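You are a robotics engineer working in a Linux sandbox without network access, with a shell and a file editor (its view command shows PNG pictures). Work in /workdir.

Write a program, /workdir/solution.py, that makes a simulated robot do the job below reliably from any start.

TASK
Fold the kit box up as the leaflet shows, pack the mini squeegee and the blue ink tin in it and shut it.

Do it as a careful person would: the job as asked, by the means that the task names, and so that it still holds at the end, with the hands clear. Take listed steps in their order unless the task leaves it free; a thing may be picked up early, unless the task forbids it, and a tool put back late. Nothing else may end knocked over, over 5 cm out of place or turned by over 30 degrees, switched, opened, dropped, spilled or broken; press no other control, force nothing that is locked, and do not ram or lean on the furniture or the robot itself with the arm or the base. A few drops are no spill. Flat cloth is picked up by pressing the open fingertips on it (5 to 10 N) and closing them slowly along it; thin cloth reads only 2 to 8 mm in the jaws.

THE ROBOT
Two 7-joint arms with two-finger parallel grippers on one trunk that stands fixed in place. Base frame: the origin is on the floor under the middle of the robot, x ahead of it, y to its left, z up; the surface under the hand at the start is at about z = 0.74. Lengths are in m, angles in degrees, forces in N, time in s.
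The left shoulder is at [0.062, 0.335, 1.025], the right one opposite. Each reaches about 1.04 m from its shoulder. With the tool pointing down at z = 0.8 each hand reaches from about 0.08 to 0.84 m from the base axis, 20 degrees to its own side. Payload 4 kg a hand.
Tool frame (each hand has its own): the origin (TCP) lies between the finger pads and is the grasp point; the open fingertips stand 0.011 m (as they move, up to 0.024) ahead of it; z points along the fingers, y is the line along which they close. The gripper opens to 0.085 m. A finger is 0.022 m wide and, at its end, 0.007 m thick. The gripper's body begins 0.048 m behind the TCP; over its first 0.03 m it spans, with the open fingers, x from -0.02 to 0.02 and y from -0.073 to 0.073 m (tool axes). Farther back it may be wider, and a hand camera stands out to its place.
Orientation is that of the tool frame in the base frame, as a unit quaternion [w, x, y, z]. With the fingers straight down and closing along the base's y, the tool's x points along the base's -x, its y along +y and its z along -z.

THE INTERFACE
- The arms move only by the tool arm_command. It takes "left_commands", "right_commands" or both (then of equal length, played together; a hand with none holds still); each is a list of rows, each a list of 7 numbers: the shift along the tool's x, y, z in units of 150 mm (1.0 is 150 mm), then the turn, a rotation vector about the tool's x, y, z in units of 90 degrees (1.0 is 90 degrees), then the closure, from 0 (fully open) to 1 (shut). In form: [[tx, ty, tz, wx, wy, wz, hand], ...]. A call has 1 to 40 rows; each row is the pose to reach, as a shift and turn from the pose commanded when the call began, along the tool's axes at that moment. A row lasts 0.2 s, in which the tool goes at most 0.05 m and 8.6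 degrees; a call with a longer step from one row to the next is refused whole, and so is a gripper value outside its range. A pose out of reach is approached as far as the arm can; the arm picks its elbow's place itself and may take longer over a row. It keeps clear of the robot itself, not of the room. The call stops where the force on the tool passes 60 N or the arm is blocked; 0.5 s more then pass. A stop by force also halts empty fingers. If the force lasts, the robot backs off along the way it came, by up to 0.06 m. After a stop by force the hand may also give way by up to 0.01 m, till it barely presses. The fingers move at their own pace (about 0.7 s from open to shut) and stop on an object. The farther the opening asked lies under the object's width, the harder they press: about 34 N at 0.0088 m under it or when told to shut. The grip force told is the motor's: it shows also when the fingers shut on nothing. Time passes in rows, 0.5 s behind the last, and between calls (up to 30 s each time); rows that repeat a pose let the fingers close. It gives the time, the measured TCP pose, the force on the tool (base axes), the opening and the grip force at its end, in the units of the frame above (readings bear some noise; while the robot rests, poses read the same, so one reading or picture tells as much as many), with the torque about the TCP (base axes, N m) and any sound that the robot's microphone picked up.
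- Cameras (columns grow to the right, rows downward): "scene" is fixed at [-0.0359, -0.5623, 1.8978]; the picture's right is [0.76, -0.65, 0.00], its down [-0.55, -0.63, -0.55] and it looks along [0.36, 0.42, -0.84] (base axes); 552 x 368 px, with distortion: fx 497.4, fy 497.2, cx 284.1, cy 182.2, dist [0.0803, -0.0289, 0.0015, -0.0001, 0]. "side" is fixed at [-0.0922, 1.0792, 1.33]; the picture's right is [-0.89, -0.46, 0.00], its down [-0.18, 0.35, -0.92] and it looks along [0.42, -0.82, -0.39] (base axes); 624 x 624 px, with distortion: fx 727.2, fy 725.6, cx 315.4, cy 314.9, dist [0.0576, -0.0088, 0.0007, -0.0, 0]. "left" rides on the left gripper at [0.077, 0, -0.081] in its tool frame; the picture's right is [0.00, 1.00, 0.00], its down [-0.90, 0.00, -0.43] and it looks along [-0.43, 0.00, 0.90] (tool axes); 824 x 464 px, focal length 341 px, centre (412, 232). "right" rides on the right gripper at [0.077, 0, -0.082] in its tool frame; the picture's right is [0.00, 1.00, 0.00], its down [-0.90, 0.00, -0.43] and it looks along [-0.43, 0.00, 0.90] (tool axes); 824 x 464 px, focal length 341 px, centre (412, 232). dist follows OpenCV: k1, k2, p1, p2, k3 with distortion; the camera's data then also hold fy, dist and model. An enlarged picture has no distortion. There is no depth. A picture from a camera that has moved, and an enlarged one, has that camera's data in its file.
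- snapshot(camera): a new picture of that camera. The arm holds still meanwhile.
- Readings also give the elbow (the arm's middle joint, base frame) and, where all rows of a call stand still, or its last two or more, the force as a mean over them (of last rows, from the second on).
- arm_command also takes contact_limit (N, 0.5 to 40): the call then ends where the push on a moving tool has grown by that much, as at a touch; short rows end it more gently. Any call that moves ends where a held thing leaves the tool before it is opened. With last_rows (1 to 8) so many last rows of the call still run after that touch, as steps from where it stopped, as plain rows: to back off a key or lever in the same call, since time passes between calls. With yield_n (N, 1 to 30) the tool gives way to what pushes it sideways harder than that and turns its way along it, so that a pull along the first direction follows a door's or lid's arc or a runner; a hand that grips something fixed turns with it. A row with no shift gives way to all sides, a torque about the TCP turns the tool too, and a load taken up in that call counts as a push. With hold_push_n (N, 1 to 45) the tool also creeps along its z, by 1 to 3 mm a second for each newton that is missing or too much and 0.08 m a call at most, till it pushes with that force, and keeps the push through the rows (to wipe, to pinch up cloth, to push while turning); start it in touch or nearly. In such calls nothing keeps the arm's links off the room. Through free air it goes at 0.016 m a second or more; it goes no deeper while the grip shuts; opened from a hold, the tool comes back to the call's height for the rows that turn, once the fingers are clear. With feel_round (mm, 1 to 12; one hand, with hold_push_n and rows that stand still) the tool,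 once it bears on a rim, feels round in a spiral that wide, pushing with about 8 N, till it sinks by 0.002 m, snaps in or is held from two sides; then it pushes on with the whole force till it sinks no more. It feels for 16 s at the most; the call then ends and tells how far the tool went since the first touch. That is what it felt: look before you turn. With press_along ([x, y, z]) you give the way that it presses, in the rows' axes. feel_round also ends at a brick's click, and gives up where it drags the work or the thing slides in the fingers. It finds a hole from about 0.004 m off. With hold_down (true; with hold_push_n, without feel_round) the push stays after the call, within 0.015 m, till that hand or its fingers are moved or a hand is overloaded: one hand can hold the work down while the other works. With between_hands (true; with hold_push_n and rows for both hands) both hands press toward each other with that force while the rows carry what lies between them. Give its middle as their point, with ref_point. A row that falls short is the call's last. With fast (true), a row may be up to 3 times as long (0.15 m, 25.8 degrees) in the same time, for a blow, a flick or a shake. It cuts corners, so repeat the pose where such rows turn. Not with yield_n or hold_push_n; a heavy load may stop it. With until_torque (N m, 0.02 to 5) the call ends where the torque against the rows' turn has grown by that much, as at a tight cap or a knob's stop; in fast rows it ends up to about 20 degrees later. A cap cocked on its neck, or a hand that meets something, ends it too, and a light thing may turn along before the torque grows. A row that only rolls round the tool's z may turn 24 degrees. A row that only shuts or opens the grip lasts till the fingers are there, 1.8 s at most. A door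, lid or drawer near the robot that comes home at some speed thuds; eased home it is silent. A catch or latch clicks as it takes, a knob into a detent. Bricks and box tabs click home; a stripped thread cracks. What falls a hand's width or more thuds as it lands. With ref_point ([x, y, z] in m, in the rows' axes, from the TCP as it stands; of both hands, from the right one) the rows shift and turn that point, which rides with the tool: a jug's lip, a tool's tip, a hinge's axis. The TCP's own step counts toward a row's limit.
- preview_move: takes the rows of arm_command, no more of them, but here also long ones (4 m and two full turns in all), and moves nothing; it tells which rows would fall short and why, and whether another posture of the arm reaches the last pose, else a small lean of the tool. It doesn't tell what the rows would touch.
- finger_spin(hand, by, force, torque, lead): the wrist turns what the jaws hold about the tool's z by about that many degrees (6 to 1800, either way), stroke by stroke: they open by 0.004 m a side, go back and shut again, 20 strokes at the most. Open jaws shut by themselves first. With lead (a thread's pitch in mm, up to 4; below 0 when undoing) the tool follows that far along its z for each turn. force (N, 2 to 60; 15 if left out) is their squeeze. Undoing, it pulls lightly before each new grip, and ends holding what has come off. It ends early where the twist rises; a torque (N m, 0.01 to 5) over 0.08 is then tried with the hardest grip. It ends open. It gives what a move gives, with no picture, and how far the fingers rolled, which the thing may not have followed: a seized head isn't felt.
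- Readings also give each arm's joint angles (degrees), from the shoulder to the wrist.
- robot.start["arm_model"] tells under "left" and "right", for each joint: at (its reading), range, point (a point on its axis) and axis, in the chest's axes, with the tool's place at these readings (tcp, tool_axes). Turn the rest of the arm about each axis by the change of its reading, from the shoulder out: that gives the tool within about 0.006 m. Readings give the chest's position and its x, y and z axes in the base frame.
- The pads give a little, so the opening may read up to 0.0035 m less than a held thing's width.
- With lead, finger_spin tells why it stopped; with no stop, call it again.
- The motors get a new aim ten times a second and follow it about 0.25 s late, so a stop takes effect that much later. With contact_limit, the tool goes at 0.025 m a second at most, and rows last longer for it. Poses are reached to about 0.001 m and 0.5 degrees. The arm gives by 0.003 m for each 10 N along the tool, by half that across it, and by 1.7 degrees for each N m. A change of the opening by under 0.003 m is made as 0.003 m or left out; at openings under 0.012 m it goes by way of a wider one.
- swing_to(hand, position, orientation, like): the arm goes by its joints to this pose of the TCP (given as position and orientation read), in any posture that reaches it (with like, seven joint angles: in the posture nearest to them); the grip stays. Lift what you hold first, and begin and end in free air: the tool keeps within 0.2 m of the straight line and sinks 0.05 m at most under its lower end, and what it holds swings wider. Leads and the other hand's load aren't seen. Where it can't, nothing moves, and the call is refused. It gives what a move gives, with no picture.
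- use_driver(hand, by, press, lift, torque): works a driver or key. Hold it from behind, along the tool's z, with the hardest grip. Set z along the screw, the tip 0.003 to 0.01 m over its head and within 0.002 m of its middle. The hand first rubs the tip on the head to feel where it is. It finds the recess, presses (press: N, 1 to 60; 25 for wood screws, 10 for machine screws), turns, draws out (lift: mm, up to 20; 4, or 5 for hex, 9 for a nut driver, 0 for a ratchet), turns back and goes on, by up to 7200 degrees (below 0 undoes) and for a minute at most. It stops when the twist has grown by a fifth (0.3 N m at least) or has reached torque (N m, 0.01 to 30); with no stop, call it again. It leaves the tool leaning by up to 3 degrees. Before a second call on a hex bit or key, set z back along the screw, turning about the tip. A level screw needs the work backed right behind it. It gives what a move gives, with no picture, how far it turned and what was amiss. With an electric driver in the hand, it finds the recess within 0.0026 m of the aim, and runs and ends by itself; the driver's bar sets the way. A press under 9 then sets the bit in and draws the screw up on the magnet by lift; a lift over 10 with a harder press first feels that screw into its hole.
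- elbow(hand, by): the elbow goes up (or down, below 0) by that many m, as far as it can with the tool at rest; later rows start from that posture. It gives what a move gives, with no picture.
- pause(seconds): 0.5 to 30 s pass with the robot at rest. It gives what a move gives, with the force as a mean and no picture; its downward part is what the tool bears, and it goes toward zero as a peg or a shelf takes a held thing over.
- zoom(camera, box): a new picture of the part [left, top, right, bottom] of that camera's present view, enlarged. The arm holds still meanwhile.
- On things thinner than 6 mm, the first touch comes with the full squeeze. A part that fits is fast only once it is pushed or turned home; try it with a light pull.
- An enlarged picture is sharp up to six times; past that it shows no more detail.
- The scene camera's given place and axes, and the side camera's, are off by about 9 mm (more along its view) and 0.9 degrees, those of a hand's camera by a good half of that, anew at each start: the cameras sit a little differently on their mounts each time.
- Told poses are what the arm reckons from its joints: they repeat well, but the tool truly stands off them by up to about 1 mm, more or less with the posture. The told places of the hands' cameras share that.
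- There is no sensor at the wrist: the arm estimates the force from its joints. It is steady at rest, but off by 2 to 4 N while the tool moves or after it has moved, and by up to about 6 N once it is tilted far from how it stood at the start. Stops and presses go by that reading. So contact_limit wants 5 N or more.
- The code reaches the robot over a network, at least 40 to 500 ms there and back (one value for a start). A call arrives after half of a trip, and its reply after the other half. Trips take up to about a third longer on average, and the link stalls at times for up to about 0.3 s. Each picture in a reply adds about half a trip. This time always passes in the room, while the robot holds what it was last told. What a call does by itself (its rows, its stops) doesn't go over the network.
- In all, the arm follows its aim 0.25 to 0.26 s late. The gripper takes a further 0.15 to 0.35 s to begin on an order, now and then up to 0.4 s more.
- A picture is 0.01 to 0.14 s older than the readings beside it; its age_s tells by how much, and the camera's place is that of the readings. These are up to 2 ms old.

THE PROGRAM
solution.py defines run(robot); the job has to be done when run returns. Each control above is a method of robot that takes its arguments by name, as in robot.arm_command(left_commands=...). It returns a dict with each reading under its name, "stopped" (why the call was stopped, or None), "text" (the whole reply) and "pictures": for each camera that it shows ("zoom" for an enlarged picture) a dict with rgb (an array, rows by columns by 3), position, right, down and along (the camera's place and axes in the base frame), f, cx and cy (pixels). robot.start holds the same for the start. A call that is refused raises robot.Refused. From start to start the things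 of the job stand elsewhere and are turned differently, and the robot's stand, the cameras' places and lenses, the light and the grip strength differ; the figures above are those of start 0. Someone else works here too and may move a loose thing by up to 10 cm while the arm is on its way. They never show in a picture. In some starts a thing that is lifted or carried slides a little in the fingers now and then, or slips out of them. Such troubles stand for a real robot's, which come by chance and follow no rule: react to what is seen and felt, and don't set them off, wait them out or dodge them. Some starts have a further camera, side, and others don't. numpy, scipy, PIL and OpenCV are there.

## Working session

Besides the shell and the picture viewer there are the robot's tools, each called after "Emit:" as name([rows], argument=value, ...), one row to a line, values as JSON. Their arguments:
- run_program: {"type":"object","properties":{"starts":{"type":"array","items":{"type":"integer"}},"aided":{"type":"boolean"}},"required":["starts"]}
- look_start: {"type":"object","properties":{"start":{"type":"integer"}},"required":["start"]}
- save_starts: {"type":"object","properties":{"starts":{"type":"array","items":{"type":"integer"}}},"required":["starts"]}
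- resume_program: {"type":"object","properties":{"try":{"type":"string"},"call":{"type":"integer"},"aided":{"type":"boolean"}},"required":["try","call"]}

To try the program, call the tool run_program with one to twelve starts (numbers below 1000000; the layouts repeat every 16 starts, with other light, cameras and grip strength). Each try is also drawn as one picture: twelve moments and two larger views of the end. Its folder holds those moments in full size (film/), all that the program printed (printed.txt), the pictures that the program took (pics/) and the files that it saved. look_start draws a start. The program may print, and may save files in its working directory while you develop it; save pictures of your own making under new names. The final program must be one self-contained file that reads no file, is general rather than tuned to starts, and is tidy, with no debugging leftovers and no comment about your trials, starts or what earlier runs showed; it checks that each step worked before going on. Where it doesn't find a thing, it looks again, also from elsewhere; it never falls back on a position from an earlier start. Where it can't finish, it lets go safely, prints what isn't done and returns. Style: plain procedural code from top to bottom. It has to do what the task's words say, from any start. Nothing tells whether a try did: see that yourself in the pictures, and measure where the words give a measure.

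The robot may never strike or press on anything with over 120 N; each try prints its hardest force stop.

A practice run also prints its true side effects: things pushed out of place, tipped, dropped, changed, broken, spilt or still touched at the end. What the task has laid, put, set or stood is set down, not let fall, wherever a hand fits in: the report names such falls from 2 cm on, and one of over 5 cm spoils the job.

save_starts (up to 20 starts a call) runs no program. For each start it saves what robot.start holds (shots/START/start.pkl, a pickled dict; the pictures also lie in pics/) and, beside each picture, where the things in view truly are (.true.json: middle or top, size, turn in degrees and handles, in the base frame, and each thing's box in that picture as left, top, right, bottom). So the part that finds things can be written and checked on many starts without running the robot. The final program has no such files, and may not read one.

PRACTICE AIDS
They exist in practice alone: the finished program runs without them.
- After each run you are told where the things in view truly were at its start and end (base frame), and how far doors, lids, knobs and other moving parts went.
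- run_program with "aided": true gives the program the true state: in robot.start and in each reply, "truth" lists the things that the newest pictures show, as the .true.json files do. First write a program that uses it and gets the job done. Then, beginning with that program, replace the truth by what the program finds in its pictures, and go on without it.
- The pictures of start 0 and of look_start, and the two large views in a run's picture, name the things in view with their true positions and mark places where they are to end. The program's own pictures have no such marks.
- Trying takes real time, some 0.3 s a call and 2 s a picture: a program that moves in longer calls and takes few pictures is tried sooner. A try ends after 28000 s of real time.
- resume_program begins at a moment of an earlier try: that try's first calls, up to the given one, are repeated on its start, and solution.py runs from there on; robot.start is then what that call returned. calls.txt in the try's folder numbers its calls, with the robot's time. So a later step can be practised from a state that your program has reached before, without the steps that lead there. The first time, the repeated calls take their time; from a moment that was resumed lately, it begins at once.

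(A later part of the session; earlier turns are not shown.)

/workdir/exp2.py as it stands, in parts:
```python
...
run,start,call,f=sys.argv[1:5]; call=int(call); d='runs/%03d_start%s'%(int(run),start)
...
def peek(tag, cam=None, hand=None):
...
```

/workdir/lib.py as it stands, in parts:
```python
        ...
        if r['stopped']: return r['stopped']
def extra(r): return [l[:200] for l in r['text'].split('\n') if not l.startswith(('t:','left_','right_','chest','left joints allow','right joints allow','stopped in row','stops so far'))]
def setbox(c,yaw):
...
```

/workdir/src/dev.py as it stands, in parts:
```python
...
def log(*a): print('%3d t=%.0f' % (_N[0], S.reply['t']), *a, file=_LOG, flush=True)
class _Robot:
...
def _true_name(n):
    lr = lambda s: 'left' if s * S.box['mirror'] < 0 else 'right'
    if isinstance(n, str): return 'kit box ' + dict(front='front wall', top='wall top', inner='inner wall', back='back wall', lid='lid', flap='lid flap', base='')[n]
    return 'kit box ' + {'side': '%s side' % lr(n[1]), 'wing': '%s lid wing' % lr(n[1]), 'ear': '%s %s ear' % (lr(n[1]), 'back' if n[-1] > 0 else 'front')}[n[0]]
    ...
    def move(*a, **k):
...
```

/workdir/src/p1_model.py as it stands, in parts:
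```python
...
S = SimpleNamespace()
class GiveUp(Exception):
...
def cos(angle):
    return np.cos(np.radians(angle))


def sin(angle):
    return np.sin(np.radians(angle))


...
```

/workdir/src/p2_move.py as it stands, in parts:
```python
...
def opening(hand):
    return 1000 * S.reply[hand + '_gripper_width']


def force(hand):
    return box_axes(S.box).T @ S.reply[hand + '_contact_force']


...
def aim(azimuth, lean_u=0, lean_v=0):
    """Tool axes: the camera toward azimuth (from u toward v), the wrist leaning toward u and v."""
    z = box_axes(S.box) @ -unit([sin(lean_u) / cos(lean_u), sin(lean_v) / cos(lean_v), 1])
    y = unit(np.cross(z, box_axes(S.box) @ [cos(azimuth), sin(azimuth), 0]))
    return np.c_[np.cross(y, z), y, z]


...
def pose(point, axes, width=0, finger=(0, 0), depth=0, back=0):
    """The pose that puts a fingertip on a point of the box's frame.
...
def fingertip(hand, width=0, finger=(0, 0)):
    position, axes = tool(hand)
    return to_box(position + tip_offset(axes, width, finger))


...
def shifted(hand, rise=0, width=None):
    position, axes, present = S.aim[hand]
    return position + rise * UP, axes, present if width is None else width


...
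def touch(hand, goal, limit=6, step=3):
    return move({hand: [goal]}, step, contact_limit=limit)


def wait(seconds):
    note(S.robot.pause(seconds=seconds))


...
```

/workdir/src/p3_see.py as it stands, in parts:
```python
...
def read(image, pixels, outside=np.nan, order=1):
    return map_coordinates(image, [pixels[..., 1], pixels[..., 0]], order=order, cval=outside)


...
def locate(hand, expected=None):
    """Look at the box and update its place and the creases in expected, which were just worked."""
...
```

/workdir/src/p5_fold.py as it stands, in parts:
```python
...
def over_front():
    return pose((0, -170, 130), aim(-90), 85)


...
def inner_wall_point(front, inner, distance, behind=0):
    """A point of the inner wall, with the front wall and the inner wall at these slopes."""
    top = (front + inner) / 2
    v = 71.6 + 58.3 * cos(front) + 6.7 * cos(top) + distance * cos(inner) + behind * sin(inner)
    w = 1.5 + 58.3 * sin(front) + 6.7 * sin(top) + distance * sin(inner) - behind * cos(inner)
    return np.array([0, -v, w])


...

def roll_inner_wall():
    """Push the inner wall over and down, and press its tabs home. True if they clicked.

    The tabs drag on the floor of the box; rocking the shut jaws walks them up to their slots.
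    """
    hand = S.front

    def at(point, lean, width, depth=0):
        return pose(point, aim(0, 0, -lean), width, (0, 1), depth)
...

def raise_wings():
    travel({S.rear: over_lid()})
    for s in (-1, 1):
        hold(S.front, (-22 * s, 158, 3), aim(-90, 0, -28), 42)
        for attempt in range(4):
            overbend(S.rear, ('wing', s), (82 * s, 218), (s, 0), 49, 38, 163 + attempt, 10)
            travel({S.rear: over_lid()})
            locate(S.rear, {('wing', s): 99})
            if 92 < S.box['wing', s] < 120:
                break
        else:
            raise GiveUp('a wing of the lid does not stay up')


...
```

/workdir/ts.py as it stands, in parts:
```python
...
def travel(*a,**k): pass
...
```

```bash
cd /workdir && sed -n '52,56p' runs/048_start12/calls.txt | cut -c1-300; awk '$1>=122 && $1<=177' runs/048_start13/moves.txt | cut -c1-190 | sed 's/fold_front:[0-9]*//; s/stopped in row/STOP/'; echo; awk '$1>=136' runs/048_start2/moves.txt | grep roll_inner | head -9 | cut -c1-150
```

```text
52 99.1 s arm_command
53 100.7 s arm_command
54 101.9 s arm_command
55 103.2 s arm_command
56 105.8 s arm_command
123 301.5 travel:307 lift_edge:864 raise_front:968 fol right [   0.8 -164.6   34.9] [-0.3 -0.1  2.2] 70.5 [ 16  40  -6 108   1  31 -22] 
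124 304.2 touch:253 lift_edge:865 raise_front:968 fold right [  -0.2 -164.8   18.6] [-1.3 -0.7  3.1] 70.5 [ 16  42  -6 109   1  28 -23] STOP 10 (right hand): the force on the t
125 305.6 lift_edge:867 raise_front:968  right [   1.1 -157.6   17.9] [ 1.1 -8.7  2.2] 72.3 [ 18  42  -5 108   1  29 -24] 
126 307.6 lift_edge:870 raise_front:968  right [   0.9 -147.6   53.5] [  0.2 -11.4   2.9] 72.8 [ 19  38  -5 106   0  35 -25] 
127 312.8 lift_edge:875 raise_front:968  right [   0.6 -121.1   72.4] [-2.4 -8.6  8.2] 72.8 [ 22  37  -5 103   0  38 -28] 
128 314.2 raise_front:969  right [   0.1 -103.1   59.2] [-0.2 -2.8  4.6] 70.7 [ 24  39  -5 102   0  37 -29] 
129 315.2 raise_front:971  right [   0.3 -101.8   57.2] [-0.3 -2.7  3.6] 71.2 [ 28  40  -2 100   2  40 -33] 
130 316.2 raise_front:971  right [  -0.3 -109.3   61.3] [-0.1 -2.4  2. ] 55.9 [ 28  39  -2 101   2  40 -32] 
131 317.2 raise_front:971  right [  -0.1 -116.7   63.7] [-0.9 -0.6  2.3] 40.8 [ 27  39  -2 101   2  40 -32] 
132 318.2 raise_front:971  right [  -0.  -124.5   65.1] [-1.3 -4.4  4.1] 25.2 [ 26  38  -2 102   2  40 -31] 
133 319.2 raise_front:971  right [   0.1 -129.7   66. ] [-0.6 -1.2  2.5] 12.7 [ 26  38  -2 103   2  39 -30] 
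134 320.8 raise_front:972  right [   0.2 -136.4   65.6] [ 1.8 -2.1  3.8] 3.1 [ 24  38  -2 103   2  40 -30] 
135 325.0 raise_front:974  right [  0.1 -72.6 125.1] [ 2.1 -4.1 -1.4] 3.1 [ 31  35  -2  93   2  52 -36] 
137 332.4 raise_front:976  right [   0.2 -102.5  117.9] [ 0.4 -0.4  0.5] 2.9 [ 28  34  -2  97   1  49 -32] 
138 334.0 raise_front:977  right [   0.1 -102.7  117.8] [ 0.4 -0.4  2.1] 60.1 [ 28  34  -2  97   2  49 -33] 
139 335.0 raise_front:978  right [  -0.4 -102.6  162.9] [ 0.8 -1.2  2.6] 60.1 [ 28  30  -2  94   1  56 -32] 
140 336.8 travel:307 raise_front:979  right [  -0.1 -190.2  180. ] [ 0.3 -0.3  2.5] 84.8 [ 18  24  -2 100   1  55 -22] 
142 339.6 travel:307 roll_inner_wall:1006  right [   0.3 -197.5   78.7] [-1.4 -1.3  4.2] 84.8 [-19  40 -23 114 -30  32  25] 
143 344.6 roll_inner_wall:1007  right [  0.3 -79.4  55.3] [-0.5 -4.5  7.9] 86.1 [ -3  44 -25 112 -34  22  16] 
144 347.2 roll_inner_wall:1009  right [  0.3 -64.4  68.9] [-0.7 -2.5  4.4] 44.5 [  0  42 -23 110 -34  23  13] 
145 353.0 roll_inner_wall:1010  right [  0.5 -57.8  55.5] [ 0.2 -0.9  6.6] 31.2 [ 50  48  18  87  -5  55 -35] 
146 354.8 roll_inner_wall:1012  right [  0.4 -62.4  54.8] [-2.4 -4.5 12.9] 21.6 [ 50  47  18  88  -5  54 -35] 
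147 361.8 roll_inner_wall:1015  right [  0.7 -69.2  49.8] [ 2.7 -1.5  1.9] 9.1 [ 40  43  11  97 -11  42 -25] 
148 362.6 roll_inner_wall:1017  right [  0.7 -69.1  49.8] [ 0.9 -3.   2.3] 9.1 [ 40  43  11  96 -11  42 -25] 
149 363.4 roll_inner_wall:1017  right [  0.7 -69.1  49.8] [ 0.3 -3.8  7.8] 9.1 [ 40  43  11  96 -11  42 -25] 
150 364.2 roll_inner_wall:1017  right [  0.7 -69.1  49.8] [-1.5 -5.1 14.4] 9.1 [ 40  43  11  96 -11  42 -25] 
151 365.0 roll_inner_wall:1017  right [  0.7 -69.1  49.7] [-3.  -6.4 20.1] 9.1 [ 40  43  11  96 -11  42 -25] 
152 365.8 roll_inner_wall:1017  right [  0.8 -69.1  49.6] [-4.7 -7.3 25.6] 9.1 [ 40  43  11  96 -11  42 -25] 
153 366.6 roll_inner_wall:1017  right [  1.2 -68.9  46.8] [-2.7 -7.4 28.7] 9.1 [ 40  43  11  97 -11  42 -25] 
154 367.8 roll_inner_wall:1020  right [  1.2 -68.8  47.6] [ 4.1 -1.6  2.6] 9.1 [ 40  43  11  96 -11  42 -26] 
155 374.2 roll_inner_wall:1015  right [  0.7 -69.2  49.5] [ 1.1 -2.4  1.3] 9.1 [ 40  43  12  96 -12  42 -25] 
156 375.0 roll_inner_wall:1017  right [  0.7 -69.2  49.5] [ 0.5 -4.8  2. ] 9.1 [ 40  43  12  96 -12  42 -25] 
157 375.8 roll_inner_wall:1017  right [  0.7 -69.2  49.5] [ 0.  -5.4  6.6] 9.1 [ 40  43  12  96 -12  42 -25] 
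158 376.6 roll_inner_wall:1017  right [  0.7 -69.2  49.5] [-1.6 -6.6 12.8] 9.1 [ 40  43  12  96 -12  42 -25] 
159 377.4 roll_inner_wall:1017  right [  0.7 -69.2  49.5] [-3.5 -7.8 18.4] 9.1 [ 40  43  12  96 -12  42 -25] 
160 378.2 roll_inner_wall:1017  right [  0.7 -69.1  49.3] [-5.  -8.9 24.1] 9.1 [ 40  43  12  96 -12  42 -25] 
161 379.0 roll_inner_wall:1017  right [  1.4 -69.1  46.7] [-4.1 -6.5 26.2] 9.1 [ 40  43  12  97 -12  42 -25] 
162 379.8 roll_inner_wall:1017  right [  2.  -69.1  43.7] [-3.7 -8.6 28.3] 9.1 [ 40  43  12  97 -12  41 -25] 
163 381.2 roll_inner_wall:1020  right [  1.6 -68.4  47.4] [ 4.2  0.6 -1.6] 9.1 [ 41  43  12  96 -11  42 -25] 
164 387.6 roll_inner_wall:1015  right [  0.8 -69.1  48. ] [ 5.5 -2.2 -0.3] 9.1 [ 41  43  13  96 -12  42 -25] 
165 388.4 roll_inner_wall:1017  right [  0.8 -69.6  45.9] [ 2.6 -3.   3.6] 9.1 [ 41  43  12  97 -12  42 -24] 
166 389.2 roll_inner_wall:1017  right [  0.6 -69.8  45.5] [ 1.5 -4.2  2.8] 9.1 [ 41  43  12  97 -12  42 -24] 
167 390.0 roll_inner_wall:1017  right [  0.6 -69.8  45.5] [ 0.  -5.1  6.5] 9.1 [ 41  43  12  97 -12  42 -24] 
168 390.8 roll_inner_wall:1017  right [  0.6 -69.8  45.4] [-1.7 -6.5 13.7] 9.1 [ 41  43  12  97 -12  41 -24] 
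169 391.6 roll_inner_wall:1017  right [  0.6 -69.7  45.4] [-2.6 -7.4 18.6] 9.1 [ 41  43  12  97 -12  41 -24] 
170 392.4 roll_inner_wall:1017  right [  0.6 -69.7  45.4] [-4.4 -8.6 25. ] 9.1 [ 41  43  12  97 -12  41 -24] 
171 393.2 roll_inner_wall:1017  right [  0.9 -69.7  44.4] [-6.1 -7.5 28.9] 9.1 [ 41  43  12  97 -12  41 -24] 
172 394.6 roll_inner_wall:1020  right [  0.8 -69.3  47.1] [ 4.1 -1.  -2.5] 9.1 [ 41  43  13  97 -12  42 -25] 
173 397.5 roll_inner_wall:1023  right [  0.  -69.2  45.1] [-0.6 -0.   2.9] 34.3 [ 41  43  12  97 -12  41 -25] 
174 399.2 roll_inner_wall:1024  right [  0.  -67.2 120.6] [1.  0.4 1.7] 34.1 [ 42  36  14  93 -10  52 -26] 
175 402.8 travel:307  right [  -1.  -169.5  138.9] [0.5 0.  2.5] 85.3 [ 48  32  38 103 -25  53 -91] 
177 407.1 travel:307 roll_inner_wall:1006  right [   0.3 -192.3  154.1] [ 0.  -0.6  2.9] 85.3 [  6  26   7 112 -40  49  14] 

145 399.5 travel:307 roll_inner_wall:1006 fold_front:1 right [  -0.2 -197.1   78.2] [2.  0.9 0.2] 85.1 [-38  53 -56 111  21  32 -21] 
147 408.3 roll_inner_wall:1007 fold_front:1032 right [  0.3 -80.   55.1] [ 3.4 -2.2  3.5] 86.0 [  3  43 -15 110 -46  28  28] 
148 411.2 roll_inner_wall:1009 fold_front:1032 right [  0.2 -65.   69.2] [ 2.1 -2.3  1.7] 44.5 [  6  41 -14 109 -45  30  24] 
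149 417.1 roll_inner_wall:1010 fold_front:1032 right [  0.7 -56.6  55.5] [0.5 3.3 5.9] 31.6 [ 54  48  25  87 -11  54 -28] 
150 418.6 roll_inner_wall:1012 fold_front:1032 right [  0.8 -61.4  54.1] [-1.6 -3.3  9.2] 21.3 [ 52  47  24  89 -12  53 -27] 
151 425.8 roll_inner_wall:1015 fold_front:1032 right [  0.7 -67.8  52.8] [4.  3.1 1.9] 9.5 [ 44  43  18  97 -18  43 -17] 
152 426.9 roll_inner_wall:1017 fold_front:1032 right [  0.6 -67.8  52.7] [3.6 2.5 8.2] 9.5 [ 44  43  18  97 -18  43 -17] 
153 427.9 roll_inner_wall:1017 fold_front:1032 right [  0.6 -67.8  52.7] [ 1.   1.5 14.8] 9.5 [ 44  43  18  97 -18  43 -17] 
154 429.1 roll_inner_wall:1017 fold_front:1032 right [  0.6 -67.8  52.6] [-1.5 -0.  18. ] 9.5 [ 44  43  18  97 -18  43 -17] 
```

```bash
cd /workdir && grep -h "heard" runs/048_start*/log.txt | cut -c1-120; for s in 2 5 8 9 11; do grep -m1 "roll_inner_wall:1015" runs/048_start$s/moves.txt | cut -c1-110; done; awk '$1>=177 && $1<=230' runs/048_start13/moves.txt | grep ":1015\|:1012\|:1010\|:1007" | cut -c1-120
cat > tmp/e4.py <<'E'
def go():
    S.pressing = {S.rear}; S.load = None; hand = S.front
    def at(point, lean, width, depth=0):
        return pose(point, aim(0, 0, -lean), width, (0, 1), depth)
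    def pinch(inner, lean, extra=0):
        reach = np.interp(lean, [-12, 0, 25], [37, 32, 30])
        v = -64.9 + reach * sin(inner - 90) - 1.5 * cos(inner - 90)
        w = 59.8 + reach * cos(inner - 90) + 1.5 * sin(inner - 90)
        width = (v + 73.1) / cos(lean) if lean > 0 else (v + 73.1) * cos(lean) - (60 - w) * sin(lean)
        return at((0, v, w), lean, width + extra)
    def squeeze(inner, lean):
        return (*pinch(inner, lean)[:2], 0)
    S.aim[hand] = pinch(245, -12)
    peek('245', 'scene')
    move({hand: [squeeze(255, -12)] * 3}); peek('255', 'scene')
    for lean in (3, -12, 3, -12, 3, 0):
        move({hand: [squeeze(270, lean)] * 2}, 4, 3); peek('lean %d' % lean, 'scene')
    for _ in range(8):
        move({hand: [shifted(hand, -3)]})
        if force(hand)[2] > 27: break
    peek('push', 'scene')
    move({hand: [squeeze(270, 0)]}, 6)
    peek('rel', 'scene')
    for w in (9, 12):
        move({hand: [shifted(hand, 0, w)] * 3}); peek('w %d' % w, 'scene')
    peek('cam', hand)
E
python3 exp2.py 48 13 145 tmp/e4.py
```

```text
171 t=407 >> roll_inner_wall:1017 fold_front:1032 ['heard: click, click']
151 t=419 >> roll_inner_wall:1015 fold_front:1032 ['heard: click, click']
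167 t=406 >> roll_inner_wall:1015 fold_front:1032 ['heard: click, click']
170 t=441 >> roll_inner_wall:1015 fold_front:1032 ['heard: click, click']
153 t=433 >> roll_inner_wall:1015 fold_front:1032 ['heard: click, click']
151 425.8 roll_inner_wall:1015 fold_front:1032 right [  0.7 -67.8  52.8] [4.  3.1 1.9] 9.5 [ 44  43  18  97 -1
167 412.6 roll_inner_wall:1015 fold_front:1032 right [  1.4 -68.7  52.3] [ 0.2 -1.9  0.5] 9.7 [ 47  43  21  97
170 448.4 roll_inner_wall:1015 fold_front:1032 right [  0.  -69.3  51.8] [-1.2 -4.9  3.4] 9.5 [ 40  43  12  96
153 440.1 roll_inner_wall:1015 fold_front:1032 right [ -0.1 -68.2  50.1] [ 2.3  1.8 -2.1] 9.6 [ 48  42  21 101
168 404.9 roll_inner_wall:1015 fold_front:1032 right [  0.4 -69.3  53.3] [ 0.9 -1.5  4.5] 9.6 [ 41  42  13  96
179 414.4 roll_inner_wall:1007 fold_front:1032 right [  0.6 -78.9  53.1] [-0.6 -1.3  3.9] 85.3 [ 10  41  -6 113 -58  30 
181 422.8 roll_inner_wall:1010 fold_front:1032 right [  0.3 -53.7  53. ] [ 1.1  4.5 -0.9] 55.1 [ 57  50  32  88 -18  55 
182 424.0 roll_inner_wall:1012 fold_front:1032 right [  0.4 -54.8  51.2] [2.  8.2 0.4] 55.1 [ 57  50  32  88 -18  55 -26
183 431.0 roll_inner_wall:1015 fold_front:1032 right [  1.  -69.7  54.7] [-1.1 -3.5  6.4] 56.7 [ 49  43  25  97 -24  45 
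193 446.1 roll_inner_wall:1015 fold_front:1032 right [  0.4 -67.5  48.6] [ 3.  -0.5 -5.5] 55.6 [ 49  44  26  97 -26  45 
203 460.2 roll_inner_wall:1015 fold_front:1032 right [  0.3 -67.7  52.7] [ 0.7 -2.4  3.9] 54.3 [ 49  44  26  97 -25  45 
220 489.9 roll_inner_wall:1007 fold_front:1032 right [  0.2 -79.8  52.8] [-0.7 -2.1  5. ] 85.3 [ 21  41  11 113 -68  39 
222 498.1 roll_inner_wall:1010 fold_front:1032 right [  0.1 -58.9  51.7] [ 1.2 -1.  -2.9] 56.7 [ 62  52  41  88 -26  58 
223 499.3 roll_inner_wall:1012 fold_front:1032 right [ -0.1 -59.2  50.6] [1.5 3.6 1.4] 56.7 [ 62  52  41  88 -26  57 -19
224 506.3 roll_inner_wall:1015 fold_front:1032 right [  0.6 -69.2  53.9] [ 2.  -4.4  5.8] 56.7 [ 54  45  35  98 -34  47 
048_start13 145
```

Emit:
resume_program(try="048_start13", call=145, aided=true)

```text
start 13: the program ran to its end; ended at 378 s after 30 calls; force stops 0; side effects: kit is still touched; kit inner is still touched; picture: runs/049_start13/film.png
truly, at the start (base frame, m): kit box middle [0.462, 0.041, 0.741], turned -11.0 degrees; mini squeegee middle [0.402, -0.348, 0.748], turned -143.0 degrees; kit box inside top [0.463, 0.042, 0.743], turned -11.0 degrees; blue ink tin middle [0.47, -0.236, 0.748], turned 98.0 degrees; kit box back wall middle [0.481, 0.14, 0.741], turned to -0.0 degrees (shut 90.0, open 0.0); lid middle [0.83, -0.5, 0.821], turned -85.0 degrees; kit box left side middle [0.348, 0.062, 0.741], turned to -0.0 degrees (shut 90.0, open 0.0); kit box front wall middle [0.444, -0.058, 0.741], turned to -0.0 degrees (shut 90.0, open 0.0); kit box right side middle [0.576, 0.02, 0.741], turned to -0.0 degrees (shut 90.0, open 0.0); kit box left back ear middle [0.366, 0.158, 0.741], turned to 0.0 degrees (shut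 90.0, open 0.0); kit box right back ear middle [0.594, 0.116, 0.741], turned to 0.0 degrees (shut 90.0, open 0.0); kit box wall top middle [0.438, -0.09, 0.741], turned to -0.0 degrees (shut 90.0, open 0.0); kit box left front ear middle [0.331, -0.034, 0.741], turned to -0.0 degrees (shut 90.0, open 0.0); empty teal ink tub middle [0.83, -0.5, 0.781], turned -85.0 degrees; kit box right front ear middle [0.558, -0.076, 0.741], turned to -0.0 degrees (shut 90.0, open 0.0); kit box lid middle [0.498, 0.234, 0.741], turned to 0.0 degrees (shut 90.0, open 0.0)
truly, at the end (base frame, m): kit box middle [0.472, 0.005, 0.741], turned -2.0 degrees; mini squeegee middle [0.402, -0.348, 0.748], turned -143.0 degrees; kit box inside top [0.473, 0.007, 0.743], turned -2.0 degrees; blue ink tin middle [0.484, -0.256, 0.748], turned 89.0 degrees; kit box inner wall middle [0.47, -0.058, 0.775], turned to 119.0 degrees (shut 90.0, open 0.0); kit box front wall middle [0.47, -0.067, 0.771], turned to 90.3 degrees (shut 90.0, open 0.0); kit box wall top middle [0.47, -0.063, 0.801], turned to 56.2 degrees (shut 90.0, open 0.0); kit box back wall middle [0.476, 0.106, 0.742], turned to 0.4 degrees (shut 90.0, open 0.0); kit box right front ear middle [0.528, -0.066, 0.771], turned to 89.8 degrees (shut 90.0, open 0.0); kit box left front ear middle [0.412, -0.061, 0.772], turned to 89.8 degrees (shut 90.0, open 0.0); kit box left back ear middle [0.417, 0.076, 0.771], turned to 88.1 degrees (shut 90.0, open 0.0); kit box right back ear middle [0.533, 0.073, 0.771], turned to 85.0 degrees (shut 90.0, open 0.0); kit box left side middle [0.385, 0.008, 0.771], turned to 88.0 degrees (shut 90.0, open 0.0); kit box right side middle [0.56, 0.002, 0.771], turned to 88.7 degrees (shut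 90.0, open 0.0); kit box lid middle [0.48, 0.201, 0.742], turned to -0.1 degrees (shut 90.0, open 0.0); kit box left lid wing middle [0.376, 0.208, 0.742], turned to 0.0 degrees (shut 90.0, open 0.0)
truly, parts that move: kit box back wall turns from 90 (shut) to 0 (open) degrees: -0 at the start, -0 to 1.4 on the way, 0.4 at the end; kit box left side turns from 90 (shut) to 0 (open) degrees: -0 at the start, -0 to 152.7 on the way, 88 at the end; kit box front wall turns from 90 (shut) to 0 (open) degrees: -0 at the start, -0.1 to 90.5 on the way, 90.3 at the end; kit box right side turns from 90 (shut) to 0 (open) degrees: -0 at the start, -0 to 157.8 on the way, 88.7 at the end; kit box left back ear turns from 90 (shut) to 0 (open) degrees: 0 at the start, -50.9 to 148.9 on the way, 88.1 at the end; kit box right back ear turns from 90 (shut) to 0 (open) degrees: 0 at the start, -68 to 143.9 on the way, 85 at the end; kit box wall top turns from 90 (shut) to 0 (open) degrees: -0 at the start, -0.3 to 60.7 on the way, 56.2 at the end; kit box left front ear turns from 90 (shut) to 0 (open) degrees: -0 at the start, -51 to 146.3 on the way, 89.8 at the end
The box is folded, packed and shut.
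```

```bash
cd /workdir && cat runs/049_start13/log.txt | cut -c1-200; ls runs/049_start13/pics
```

```text
146 t=353 245        front=90 top=23 inner=126 w=31.2/3N [ 0.2 -0.9  6.6] clicks 0 box [-0.1 -1.1  1. ] -2.0
148 t=355 255        front=90 top=37 inner=126 w=22.9/20N [-1.4 -3.9 12.8] clicks 0 box [-0.1 -1.1  1. ] -2.0
150 t=357 lean 3     front=90 top=55 inner=123 w=10.4/18N [1.7 1.  4.4] clicks 0 box [-0.1 -1.1  1. ] -2.0
152 t=359 lean -12   front=90 top=59 inner=120 w=14.3/22N [ 0.5 -3.   9.1] clicks 0 box [-0.1 -1.1  1. ] -2.0
154 t=361 lean 3     front=90 top=59 inner=120 w=9.9/21N [ 3.1 -0.5  2.3] clicks 0 box [-0.1 -1.1  1. ] -2.0
156 t=363 lean -12   front=90 top=60 inner=120 w=14.3/24N [ 0.9 -4.2  4.5] clicks 0 box [-0.1 -1.1  1. ] -2.0
158 t=365 lean 3     front=90 top=59 inner=120 w=9.9/21N [ 2.2 -0.4  1.1] clicks 0 box [-0.1 -1.1  1. ] -2.0
160 t=366 lean 0     front=90 top=60 inner=120 w=9.1/20N [ 4.3 -0.6  0.1] clicks 0 box [-0.1 -1.1  1. ] -2.0
168 t=372 push       front=90 top=61 inner=119 w=9.1/20N [-2.7 -7.3 27.4] clicks 0 box [-0.1 -1.1  1. ] -2.0
170 t=374 rel        front=90 top=60 inner=119 w=9.1/20N [ 7.2  0.9 -0.9] clicks 0 box [-1.1 -1.1  3. ] -2.0
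172 t=376 w 9        front=90 top=56 inner=121 w=10.9/4N [0.2 0.6 2.3] clicks 0 box [-1.1 -1.1  1. ] -2.0
174 t=378 w 12       front=90 top=58 inner=120 w=10.4/3N [-0.1  0.6  0.4] clicks 0 box [-1.1 -1.1  1. ] -2.0
175 t=378 cam        front=90 top=56 inner=119 w=10.4/3N [-0.1  0.6  0.4] clicks 0 box [-1.1 -1.1  1. ] -2.0
175 t=378 END clicks 0
181_zoom.json
181_zoom.png
183_zoom.json
183_zoom.png
185_zoom.json
185_zoom.png
187_zoom.json
187_zoom.png
189_zoom.json
189_zoom.png
192_zoom.json
192_zoom.png
194_zoom.json
194_zoom.png
196_zoom.json
196_zoom.png
204_zoom.json
204_zoom.png
206_zoom.json
206_zoom.png
208_zoom.json
208_zoom.png
210_zoom.json
210_zoom.png
211_right.json
211_right.png
```

```bash
cd /workdir && cat > tmp/e4.py <<'E'
def go():
    S.pressing = {S.rear}; S.load = None; hand = S.front
    def grip(lean, drop):
        return pose((0, -68.4 + 14 * sin(lean), 29 - drop), aim(0, 0, -lean))
    peek('start', 'scene')
    for lean, drop in ((5, 0), (5, 4), (4, 6), (3, 7), (2, 8), (1, 9), (0, 10), (-2, 11), (-4, 12)):
        move({hand: [grip(lean, drop)]}, 4, 3); peek('%d %d' % (lean, drop), 'scene')
        log('        ', fingertip(hand), '%.1f %.1f %.1f' % tuple(_T[_true_name(n)]['now'] for n in _WATCH))
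E
python3 exp2.py 48 13 147 tmp/e4.py
```

```text
048_start13 147
```

Emit:
resume_program(try="048_start13", call=147, aided=true)

```text
start 13: the program ran to its end; ended at 371 s after 19 calls; force stops 0; side effects: kit is still touched; kit front is still touched; kit inner is still touched; picture: runs/050_start13/film.png
truly, at the start (base frame, m): kit box middle [0.462, 0.041, 0.741], turned -11.0 degrees; mini squeegee middle [0.402, -0.348, 0.748], turned -143.0 degrees; kit box inside top [0.463, 0.042, 0.743], turned -11.0 degrees; blue ink tin middle [0.47, -0.236, 0.748], turned 98.0 degrees; kit box back wall middle [0.481, 0.14, 0.741], turned to -0.0 degrees (shut 90.0, open 0.0); lid middle [0.83, -0.5, 0.821], turned -85.0 degrees; kit box left side middle [0.348, 0.062, 0.741], turned to -0.0 degrees (shut 90.0, open 0.0); kit box front wall middle [0.444, -0.058, 0.741], turned to -0.0 degrees (shut 90.0, open 0.0); kit box right side middle [0.576, 0.02, 0.741], turned to -0.0 degrees (shut 90.0, open 0.0); kit box left back ear middle [0.366, 0.158, 0.741], turned to 0.0 degrees (shut 90.0, open 0.0); kit box right back ear middle [0.594, 0.116, 0.741], turned to 0.0 degrees (shut 90.0, open 0.0); kit box wall top middle [0.438, -0.09, 0.741], turned to -0.0 degrees (shut 90.0, open 0.0); kit box left front ear middle [0.331, -0.034, 0.741], turned to -0.0 degrees (shut 90.0, open 0.0); empty teal ink tub middle [0.83, -0.5, 0.781], turned -85.0 degrees; kit box right front ear middle [0.558, -0.076, 0.741], turned to -0.0 degrees (shut 90.0, open 0.0); kit box lid middle [0.498, 0.234, 0.741], turned to 0.0 degrees (shut 90.0, open 0.0)
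truly, at the end (base frame, m): kit box middle [0.473, 0.005, 0.741], turned -2.0 degrees; mini squeegee middle [0.402, -0.348, 0.748], turned -143.0 degrees; kit box inside top [0.473, 0.007, 0.743], turned -2.0 degrees; blue ink tin middle [0.484, -0.256, 0.748], turned 89.0 degrees; kit box wall top middle [0.471, -0.063, 0.801], turned to 60.3 degrees (shut 90.0, open 0.0); kit box inner wall middle [0.471, -0.06, 0.774], turned to 119.3 degrees (shut 90.0, open 0.0); kit box front wall middle [0.471, -0.066, 0.771], turned to 90.4 degrees (shut 90.0, open 0.0); kit box back wall middle [0.476, 0.106, 0.741], turned to 0.2 degrees (shut 90.0, open 0.0); kit box right front ear middle [0.528, -0.065, 0.771], turned to 90.0 degrees (shut 90.0, open 0.0); kit box left back ear middle [0.417, 0.076, 0.771], turned to 88.1 degrees (shut 90.0, open 0.0); kit box left front ear middle [0.412, -0.061, 0.772], turned to 90.0 degrees (shut 90.0, open 0.0); kit box right back ear middle [0.533, 0.074, 0.771], turned to 85.0 degrees (shut 90.0, open 0.0); kit box left side middle [0.385, 0.008, 0.771], turned to 87.9 degrees (shut 90.0, open 0.0); kit box right side middle [0.56, 0.002, 0.771], turned to 88.7 degrees (shut 90.0, open 0.0); kit box lid middle [0.479, 0.201, 0.742], turned to -0.2 degrees (shut 90.0, open 0.0); kit box left lid wing middle [0.376, 0.208, 0.742], turned to 0.0 degrees (shut 90.0, open 0.0)
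truly, parts that move: kit box back wall turns from 90 (shut) to 0 (open) degrees: -0 at the start, -0 to 0.3 on the way, 0.2 at the end; kit box left side turns from 90 (shut) to 0 (open) degrees: -0 at the start, -0 to 87.9 on the way, 87.9 at the end; kit box front wall turns from 90 (shut) to 0 (open) degrees: -0 at the start, -0 to 90.5 on the way, 90.4 at the end; kit box right side turns from 90 (shut) to 0 (open) degrees: -0 at the start, -0 to 88.7 on the way, 88.7 at the end; kit box left back ear turns from 90 (shut) to 0 (open) degrees: 0 at the start, 0 to 88.1 on the way, 88.1 at the end; kit box right back ear turns from 90 (shut) to 0 (open) degrees: 0 at the start, 0 to 85 on the way, 85 at the end; kit box wall top turns from 90 (shut) to 0 (open) degrees: -0 at the start, -0 to 60.3 on the way, 60.3 at the end; kit box left front ear turns from 90 (shut) to 0 (open) degrees: -0 at the start, -0 to 90 on the way, 90 at the end
The box is folded, packed and shut.
```

```bash
cd /workdir && cat runs/050_start13/log.txt | cut -c1-110
```

```text
148 t=362 start      front=90 top=60 inner=120 w=9.1/20N [ 2.7 -1.5  1.9] clicks 0 box [-0.1 -1.1  1. ] -2.0
150 t=363 5 0        front=90 top=57 inner=120 w=10.9/23N [ 3.6 -2.7 -0.9] clicks 0 box [-0.1 -1.1  1. ] -2.0
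150 t=363          [  0.6 -68.2  26.6] 90.4 57.3 120.0
152 t=364 5 4        front=90 top=57 inner=120 w=10.9/22N [ 1.7 -4.3  2.4] clicks 0 box [-0.1 -1.1  1. ] -2.0
152 t=364          [  0.5 -68.2  26.6] 90.4 57.1 120.1
154 t=365 4 6        front=90 top=57 inner=120 w=10.4/23N [ 0.2 -5.1  3.8] clicks 0 box [-0.1 -1.1  1. ] -2.0
154 t=365          [  0.6 -68.3  26.6] 90.4 57.4 120.2
156 t=366 3 7        front=90 top=58 inner=120 w=9.9/22N [ 0.8 -5.8  6.5] clicks 0 box [-0.1 -1.1  1. ] -2.0
156 t=366          [  0.6 -68.7  26.4] 90.4 58.3 120.4
158 t=367 2 8        front=90 top=59 inner=120 w=9.6/22N [-0.4 -5.8  7.9] clicks 0 box [-0.1 -1.1  1. ] -2.0
158 t=367          [  0.6 -68.8  26.3] 90.4 59.2 120.2
160 t=368 1 9        front=90 top=60 inner=120 w=9.1/21N [-0.8 -6.7  9.6] clicks 0 box [-0.1 -1.1  1. ] -2.0
160 t=368          [  0.6 -68.9  26.2] 90.4 59.8 119.8
162 t=369 0 10       front=90 top=60 inner=120 w=9.1/21N [-0.5 -5.9 11.7] clicks 0 box [-0.1 -1.1  1. ] -2.0
162 t=369          [  0.7 -69.1  26.2] 90.4 60.0 119.5
164 t=370 -2 11      front=90 top=60 inner=119 w=9.1/22N [-2.8 -7.6 14.6] clicks 0 box [-0.1 -1.1  1. ] -2.0
164 t=370          [  0.6 -69.2  26.1] 90.4 60.2 119.3
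166 t=371 -4 12      front=90 top=60 inner=119 w=9.9/23N [-3.  -7.8 16.7] clicks 0 box [-0.1 -1.1  1. ] -2.0
166 t=371          [  0.7 -69.5  25.9] 90.4 60.3 119.3
166 t=371 END clicks 0
```

```bash
cd /workdir && ls -d runs/04[1-3]*; cat runs/042_start10/log.txt | cut -c1-120 | head -40; grep -n "def go" -A32 runs/042_start10/solution.py | tail -32 | cut -c1-170
```

```text
runs/041_start10
runs/042_start10
runs/043_start6
164 t=382 roll245    front=90 top=97 inner=54 w=31.2/2N [1.1 0.4 4.3] clicks 0 box [ 0.4 -0.   1. ] 0.0
166 t=384 shut       front=90 top=91 inner=70 w=25.2/18N [-0.5  1.2  6.2] clicks 0 box [ 0.4 -0.   1. ] 0.0
168 t=387 out        front=89 top=72 inner=102 w=12.8/20N [-0.2 -0.4  4. ] clicks 0 box [ 0.4 -0.   1. ] 0.0
170 t=389 in         front=90 top=70 inner=104 w=17.2/22N [-0.4 -0.5  8.5] clicks 0 box [ 0.4 -0.   1. ] 0.0
172 t=391 out        front=90 top=69 inner=111 w=10.4/16N [0.8 1.  3.3] clicks 0 box [ 0.4 -0.   1. ] 0.0
175 t=393 down 28.9  front=90 top=72 inner=108 w=9.2/15N [-0.2 -1.5  8. ] clicks 0 box [ 0.4 -0.   1. ] 0.0
177 t=394 down 28.8  front=90 top=72 inner=108 w=9.6/15N [-1.7 -2.5 13.4] clicks 0 box [ 0.4 -0.   1. ] 0.0
178 t=394 >> _go:1321 ['heard: click, click']
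179 t=395 down 27.9  front=90 top=80 inner=100 w=9.6/16N [-3.2 -3.6 17.7] clicks 2 box [ 0.4 -0.   1. ] 0.0
182 t=398 free       front=90 top=80 inner=99 w=33.6/0N [ 0.6 -0.4 -1. ] clicks 2 box [ 0.4 -0.   1. ] 0.0
182 t=398 END clicks 2
1291-    hand = S.front
1292-    def at(point, lean, width, depth=0):
1293-        return pose(point, aim(0, 0, -lean), width, (0, 1), depth)
1294-    def pinch(inner, lean, extra=0, reach=30):
1295-        v = -64.9 + reach * sin(inner - 90) - 1.5 * cos(inner - 90)
1296-        w = 59.8 + reach * cos(inner - 90) + 1.5 * sin(inner - 90)
1297-        width = (v + 73.1) / cos(lean) if lean > 0 else (v + 73.1) * cos(lean) - (60 - w) * sin(lean)
1298-        return at((0, v, w), lean, width + extra)
1299-    travel({hand: at((0, -150, 95), 30, 85, 6.5)})
1300-    move({hand: [at(inner_wall_point(front, inner, 30, 1.5), 30, 85, np.interp(inner, [140, 170], [6.5, 0]))
1301-                 for front, inner in ((50, 75), (62, 95), (72, 115), (80, 135), (85, 155), (88, 170), (89, 180))]}, 7)
1302-    move({hand: [pinch(180, 30, extra) for extra in (35, 30, 25, 20, 15, 10, 5, 0, 0, 0)]}, 7)
1303-    for stage in (((190, 29, 30), (200, 25, 30), (210, 20, 31), (220, 13, 32), (230, 4, 34), (238, -5, 36), (245, -12, 37)),):
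1304-        move({hand: [pinch(inner, lean, 0, reach) for inner, lean, reach in stage for _ in range(2)]}, 4, 3)
1305-        peek('roll%d' % stage[-1][0])
1306-    move({hand: [(*pinch(255, -12, 0, 37)[:2], 0)] * 3}); peek('shut')
1307-    for k in range(4):
1308-        move({hand: [(*pinch(270, 3, 0, 32)[:2], 0)] * 2}, 4, 3); peek('out')
1309-        if opening(hand) < 11: break
1310-        move({hand: [(*pinch(270, -12, 0, 37)[:2], 0)] * 2}, 4, 3); peek('in')
1311-    move({hand: [(*pinch(270, 0, 0, 32)[:2], 0)] * 2}, 4, 3)
1312-    for k in range(7):
1313-        move({hand: [shifted(hand, -3)]}); peek('down %.1f' % fingertip(hand, 10)[2])
1314-        if S.clicks or force(hand)[2] > 45: break
1315-    move({hand: [shifted(hand, 0, 34)]})
1316-    move({hand: [shifted(hand, 70)]}); peek('free')
1317-
1318-def _go():
1319-    vars(S).update(pickle.loads(zlib.decompress(base64.b64decode(STATE)))); S.room = S.room.astype(float); S.clearance = S.clearance.astype(float)
1320-    for h in HANDS: S.aim[h] = (*tool(h), 0 if opening(h) < 3 else min(85, opening(h)))
1321-    go()
1322-STEPS = (('experiment', _go),)
```

```bash
cd /workdir && grep -H "raise_front " runs/04[068]_start*/log.txt | sed 's/.log.txt//; s/runs.//; s/(.*err [-0-9. ]*//' | cut -c1-130; grep -H " fold_front " runs/048_start*/log.txt | sed 's/.log.txt//; s/runs.//; s/(.*err [-0-9. ]*//' | cut -c1-130;  for s in 2 5 8 9 11 13; do grep "roll_inner_wall:1007\|roll_inner_wall:1009" runs/048_start$s/moves.txt | head -2| cut -c1-100; done
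```

```text
040_start1:155 t=380 raise_front  193/0 front=47/45 top=21/24 inner=5/2 e-+=91/86
040_start10:157 t=364 raise_front  140/0 front=48/47 top=1/12 inner=22/13 e-+=93/86
040_start14:169 t=384 raise_front  87/0 front=48/48 top=13/11 inner=11/15 s-=87/88 e-+=94/87
040_start3:162 t=411 raise_front  110/0 front=46/46 top=4/10 inner=20/15 e-+=94/87
040_start6:167 t=398 raise_front  127/0 front=49/47 top=7/25 inner=18/2 e-+=93/95
046_start0:155 t=386 raise_front  146/0 front=48/47 top=2/10 inner=21/15 e-+=94/88
046_start10:157 t=358 raise_front  140/0 front=49/49 top=16/10 inner=9/16 e-+=93/87
046_start14:159 t=373 raise_front  87/1 front=48/46 top=14/25 inner=10/2 e-+=93/86
046_start7:163 t=372 raise_front  111/0 front=48/46 top=1/10 inner=22/15 e-+=94/88
048_start11:160 t=376 raise_front  110/0 front=48/47 top=5/8 inner=18/17 e-+=91/87
048_start13:141 t=337 raise_front  134/0 front=49/49 top=19/7 inner=8/21 e-+=94/88
048_start2:144 t=396 raise_front  133/0 front=49/46 top=6/24 inner=15/2 e-+=91/87 s+=91/89
048_start5:160 t=385 raise_front  154/0 front=47/46 top=0/16 inner=24/9 e-+=93/86
048_start8:162 t=419 raise_front  133/0 front=46/47 top=16/13 inner=10/12 e-+=92/86
048_start9:144 t=406 raise_front  99/0 front=49/46 top=4/24 inner=19/3 e-+=93/86
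048_start11:183 t=424 fold_front   94/0 front=92/90 top=90/93 inner=90/86 e--=82/90 s+=92/90
048_start13:176 t=403 fold_front   45/1 front=53/52 top=70/34 inner=80/73 s+=91/89
048_start13:217 t=479 fold_front   40/3 top=17/23 inner=73/58 s-=88/91 s+=96/92
048_start13:258 t=555 fold_front   43/1 top=12/18
048_start2:163 t=445 fold_front   71/0 front=90/90 top=90/88 inner=90/92 e+-=83/90
048_start5:179 t=430 fold_front   89/0 front=91/90 top=90/92 inner=90/88 s-=91/90
048_start8:182 t=469 fold_front   43/0 front=91/90 top=90/94 inner=90/86 e--=87/90 s+=92/90 e+-=84/90
048_start9:165 t=461 fold_front   50/0 front=95/90 top=90/91 inner=90/88
147 408.3 roll_inner_wall:1007 fold_front:1032 right [  0.3 -80.   55.1] [ 3.4 -2.2  3.5] 86.0 [  3 
148 411.2 roll_inner_wall:1009 fold_front:1032 right [  0.2 -65.   69.2] [ 2.1 -2.3  1.7] 44.5 [  6 
163 395.6 roll_inner_wall:1007 fold_front:1032 right [  0.9 -80.5  55.6] [-0.7 -4.8  3.4] 85.4 [  6 
164 398.3 roll_inner_wall:1009 fold_front:1032 right [  0.8 -64.8  69.3] [ 0.6 -1.6  0.4] 44.9 [ 10 
164 427.8 roll_inner_wall:1007 fold_front:1032 right [  0.8 -79.7  55.5] [-1.6 -3.7  3.3] 85.5 [ -2 
165 430.6 roll_inner_wall:1009 fold_front:1032 right [  0.2 -64.5  69.5] [-0.5 -1.   1.1] 44.7 [  1 
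147 418.7 roll_inner_wall:1007 fold_front:1032 right [  0.2 -80.3  54.7] [-1.4 -2.   3.9] 86.4 [  4 
148 421.7 roll_inner_wall:1009 fold_front:1032 right [  0.5 -65.4  69.1] [ 0.5 -2.1  1.1] 44.9 [  6 
163 386.7 roll_inner_wall:1007 fold_front:1032 right [  0.4 -80.1  55. ] [ 2.3 -3.7  2.3] 85.5 [ -1 
164 389.3 roll_inner_wall:1009 fold_front:1032 right [  0.1 -65.1  68.8] [ 2.4 -1.9  1.9] 44.9 [  2 
143 344.6 roll_inner_wall:1007 fold_front:1032 right [  0.3 -79.4  55.3] [-0.5 -4.5  7.9] 86.1 [ -3 
144 347.2 roll_inner_wall:1009 fold_front:1032 right [  0.3 -64.4  68.9] [-0.7 -2.5  4.4] 44.5 [  0 
```

```bash
cd /workdir && python3 - <<'E'
p='src/p5_fold.py'; s=open(p).read()
a=s.index('def roll_inner_wall'); b=s.index('def raise_wings')
s=s[:a]+'''def wall_pose(point, lean, width, depth=0, finger=(0, 1)):
    return pose(point, aim(0, 0, -lean), width, finger, depth)


def tip_inner_wall():
    """Push the front wall upright and the inner wall level, with the back of a finger.

    The push bears close to the wall's top, so that the first of its two creases takes the bend.
    """
    def round_top(angle):
        point = (0, -71.6 - 16 * cos(angle) - 1.5 * sin(angle), 59.8 + 16 * sin(angle) - 1.5 * cos(angle))
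        return wall_pose(point, 30, 85, np.interp(angle, [135, 165], [6.5, 0]))

    travel({S.front: wall_pose((0, -150, 95), 30, 85, 6.5)})
    move({S.front: [wall_pose(inner_wall_point(front, front + 25, distance, 1.5), 30, 85, 6.5)
                    for front, distance in ((50, 28), (62, 22), (75, 15), (88, 10))]}, 7)
    move({S.front: [round_top(angle) for angle in range(120, 201, 10)]}, 4)
    wait(3)


def prop_front_wall():
    """Push the front wall upright again with the outer finger, its inner wall being bent already."""
    def at(angle):
        return wall_pose((0, -71.6 - 42 * cos(angle) - 1.5 * sin(angle), 1.5 + 42 * sin(angle)), 30, 85, 0, (0, -1))

    travel({S.front: at(25)})
    move({S.front: [at(angle) for angle in range(30, 91, 10)]}, 7)


def roll_inner_wall():
    """With one finger behind the front wall, roll the inner wall down. True if its tabs click home.

    The tabs drag on the floor of the box; rocking the shut jaws walks them up to their slots.
    """
    hand = S.front

    def pinch(inner, lean, extra=0):
        reach = np.interp(lean, [-12, 0, 25], [37, 32, 30])
        v = -64.9 + reach * sin(inner - 90) - 1.5 * cos(inner - 90)
        w = 59.8 + reach * cos(inner - 90) + 1.5 * sin(inner - 90)
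        width = (v + 73.1) / cos(lean) if lean > 0 else (v + 73.1) * cos(lean) - (60 - w) * sin(lean)
        return wall_pose((0, v, w), lean, width + extra)

    def squeeze(inner, lean):
        return (*pinch(inner, lean)[:2], 0)

    move({hand: [pinch(180, 30, extra) for extra in (35, 30, 25, 20, 15, 10, 5, 0, 0, 0)]}, 7)
    move({hand: [pinch(inner, lean) for inner, lean in ((190, 29), (200, 25), (210, 20), (220, 13), (230, 4),
                                                        (238, -5), (245, -12)) for _ in range(2)]}, 4, 3)
    move({hand: [squeeze(255, -12)] * 3})
    S.clicks = 0
    for _ in range(3):
        move({hand: [squeeze(270, lean) for lean in (3, 3, -12, -12, 3, 3, -12, -12, 3, 3, 0)]}, 4, 3)
        for _ in range(8):
            if S.clicks > 1 or force(hand)[2] > 27:
                break
            move({hand: [shifted(hand, -3)]})
        move({hand: [squeeze(270, 0)]}, 6)
        if S.clicks > 1 or opening(hand) < 5:
            break
    move({hand: [shifted(hand, 0, 34)] * 2})
    move({hand: [shifted(hand, 70)]})
    return S.clicks > 0


def fold_front():
    """Raise the front wall, roll the inner wall in, and press on the top to seat the tabs fully."""
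    raise_front()
    tip_inner_wall()
    for _ in range(3):
        if roll_inner_wall():
            break
        travel({S.front: over_front()})
        locate(S.front, {'front': 60, 'top': 50, 'inner': 60})
        prop_front_wall()
    else:
        raise GiveUp('the tabs of the inner wall do not click into their slots')
    S.box.update({'front': 90, 'top': 90, 'inner': 90})
    travel({S.front: pose((0, -67, 72), aim(0))}, 72)
    touch(S.front, pose((0, -67, 48), aim(0)), 25)
    travel({S.front: over_front()})
    locate(S.front)


'''+s[b:]
open(p,'w').write(s)
E
cat > tmp/e4.py <<'E'
_move = move
def move(*a, **k):
    r = _move(*a, **k); f = sys._getframe(1)
    if f.f_code.co_name in ('tip_inner_wall', 'roll_inner_wall', 'prop_front_wall'): peek('%s%d' % (f.f_code.co_name[:4], f.f_lineno), 'scene')
    return r
def raise_front(): pass
def go():
    S.pressing = {S.rear}; S.load = None
    locate(S.front, {'front': 48, 'top': 8, 'inner': 20})
    fold_front()
E
python3 exp2.py 48 13 140 tmp/e4.py
```

```text
048_start13 140
```

Emit:
resume_program(try="048_start13", call=140, aided=true)

```text
start 13: the program ran to its end; ended at 585 s after 231 calls; force stops 0; side effects: kit is still touched; kit inner is still touched; picture: runs/051_start13/film.png
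truly, at the start (base frame, m): kit box middle [0.462, 0.041, 0.741], turned -11.0 degrees; mini squeegee middle [0.402, -0.348, 0.748], turned -143.0 degrees; kit box inside top [0.463, 0.042, 0.743], turned -11.0 degrees; blue ink tin middle [0.47, -0.236, 0.748], turned 98.0 degrees; kit box back wall middle [0.481, 0.14, 0.741], turned to -0.0 degrees (shut 90.0, open 0.0); lid middle [0.83, -0.5, 0.821], turned -85.0 degrees; kit box left side middle [0.348, 0.062, 0.741], turned to -0.0 degrees (shut 90.0, open 0.0); kit box front wall middle [0.444, -0.058, 0.741], turned to -0.0 degrees (shut 90.0, open 0.0); kit box right side middle [0.576, 0.02, 0.741], turned to -0.0 degrees (shut 90.0, open 0.0); kit box left back ear middle [0.366, 0.158, 0.741], turned to 0.0 degrees (shut 90.0, open 0.0); kit box right back ear middle [0.594, 0.116, 0.741], turned to 0.0 degrees (shut 90.0, open 0.0); kit box wall top middle [0.438, -0.09, 0.741], turned to -0.0 degrees (shut 90.0, open 0.0); kit box left front ear middle [0.331, -0.034, 0.741], turned to -0.0 degrees (shut 90.0, open 0.0); empty teal ink tub middle [0.83, -0.5, 0.781], turned -85.0 degrees; kit box right front ear middle [0.558, -0.076, 0.741], turned to -0.0 degrees (shut 90.0, open 0.0); kit box lid middle [0.498, 0.234, 0.741], turned to 0.0 degrees (shut 90.0, open 0.0)
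truly, at the end (base frame, m): kit box middle [0.473, 0.006, 0.741], turned -3.0 degrees; mini squeegee middle [0.402, -0.348, 0.748], turned -143.0 degrees; kit box inside top [0.473, 0.008, 0.743], turned -3.0 degrees; blue ink tin middle [0.484, -0.256, 0.748], turned 89.0 degrees; kit box back wall middle [0.478, 0.107, 0.742], turned to 0.3 degrees (shut 90.0, open 0.0); kit box left back ear middle [0.42, 0.079, 0.77], turned to 87.7 degrees (shut 90.0, open 0.0); kit box right back ear middle [0.533, 0.074, 0.77], turned to 84.5 degrees (shut 90.0, open 0.0); kit box inner wall middle [0.467, -0.092, 0.777], turned to 113.2 degrees (shut 90.0, open 0.0); kit box left front ear middle [0.412, -0.057, 0.77], turned to 94.0 degrees (shut 90.0, open 0.0); kit box right front ear middle [0.526, -0.063, 0.77], turned to 94.1 degrees (shut 90.0, open 0.0); kit box front wall middle [0.467, -0.091, 0.755], turned to 26.6 degrees (shut 90.0, open 0.0); kit box wall top middle [0.466, -0.119, 0.771], turned to 33.5 degrees (shut 90.0, open 0.0); kit box left side middle [0.387, 0.011, 0.771], turned to 90.7 degrees (shut 90.0, open 0.0); kit box right side middle [0.558, 0.002, 0.771], turned to 91.1 degrees (shut 90.0, open 0.0); kit box lid middle [0.483, 0.202, 0.742], turned to -0.4 degrees (shut 90.0, open 0.0); kit box left lid wing middle [0.379, 0.211, 0.742], turned to 0.0 degrees (shut 90.0, open 0.0)
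truly, parts that move: kit box back wall turns from 90 (shut) to 0 (open) degrees: -0 at the start, -0 to 4.7 on the way, 0.3 at the end; kit box left side turns from 90 (shut) to 0 (open) degrees: -0 at the start, -0 to 152.7 on the way, 90.7 at the end; kit box front wall turns from 90 (shut) to 0 (open) degrees: -0 at the start, -0.1 to 90.5 on the way, 26.6 at the end; kit box right side turns from 90 (shut) to 0 (open) degrees: -0 at the start, -0 to 157.8 on the way, 91.1 at the end; kit box left back ear turns from 90 (shut) to 0 (open) degrees: 0 at the start, -50.9 to 148.9 on the way, 87.7 at the end; kit box right back ear turns from 90 (shut) to 0 (open) degrees: 0 at the start, -68 to 143.9 on the way, 84.5 at the end; kit box wall top turns from 90 (shut) to 0 (open) degrees: -0 at the start, -4.8 to 61 on the way, 33.5 at the end; kit box left front ear turns from 90 (shut) to 0 (open) degrees: -0 at the start, -51 to 146.3 on the way, 94 at the end
Stopped: the tabs of the inner wall do not click into their slots. Not done: experiment.
```

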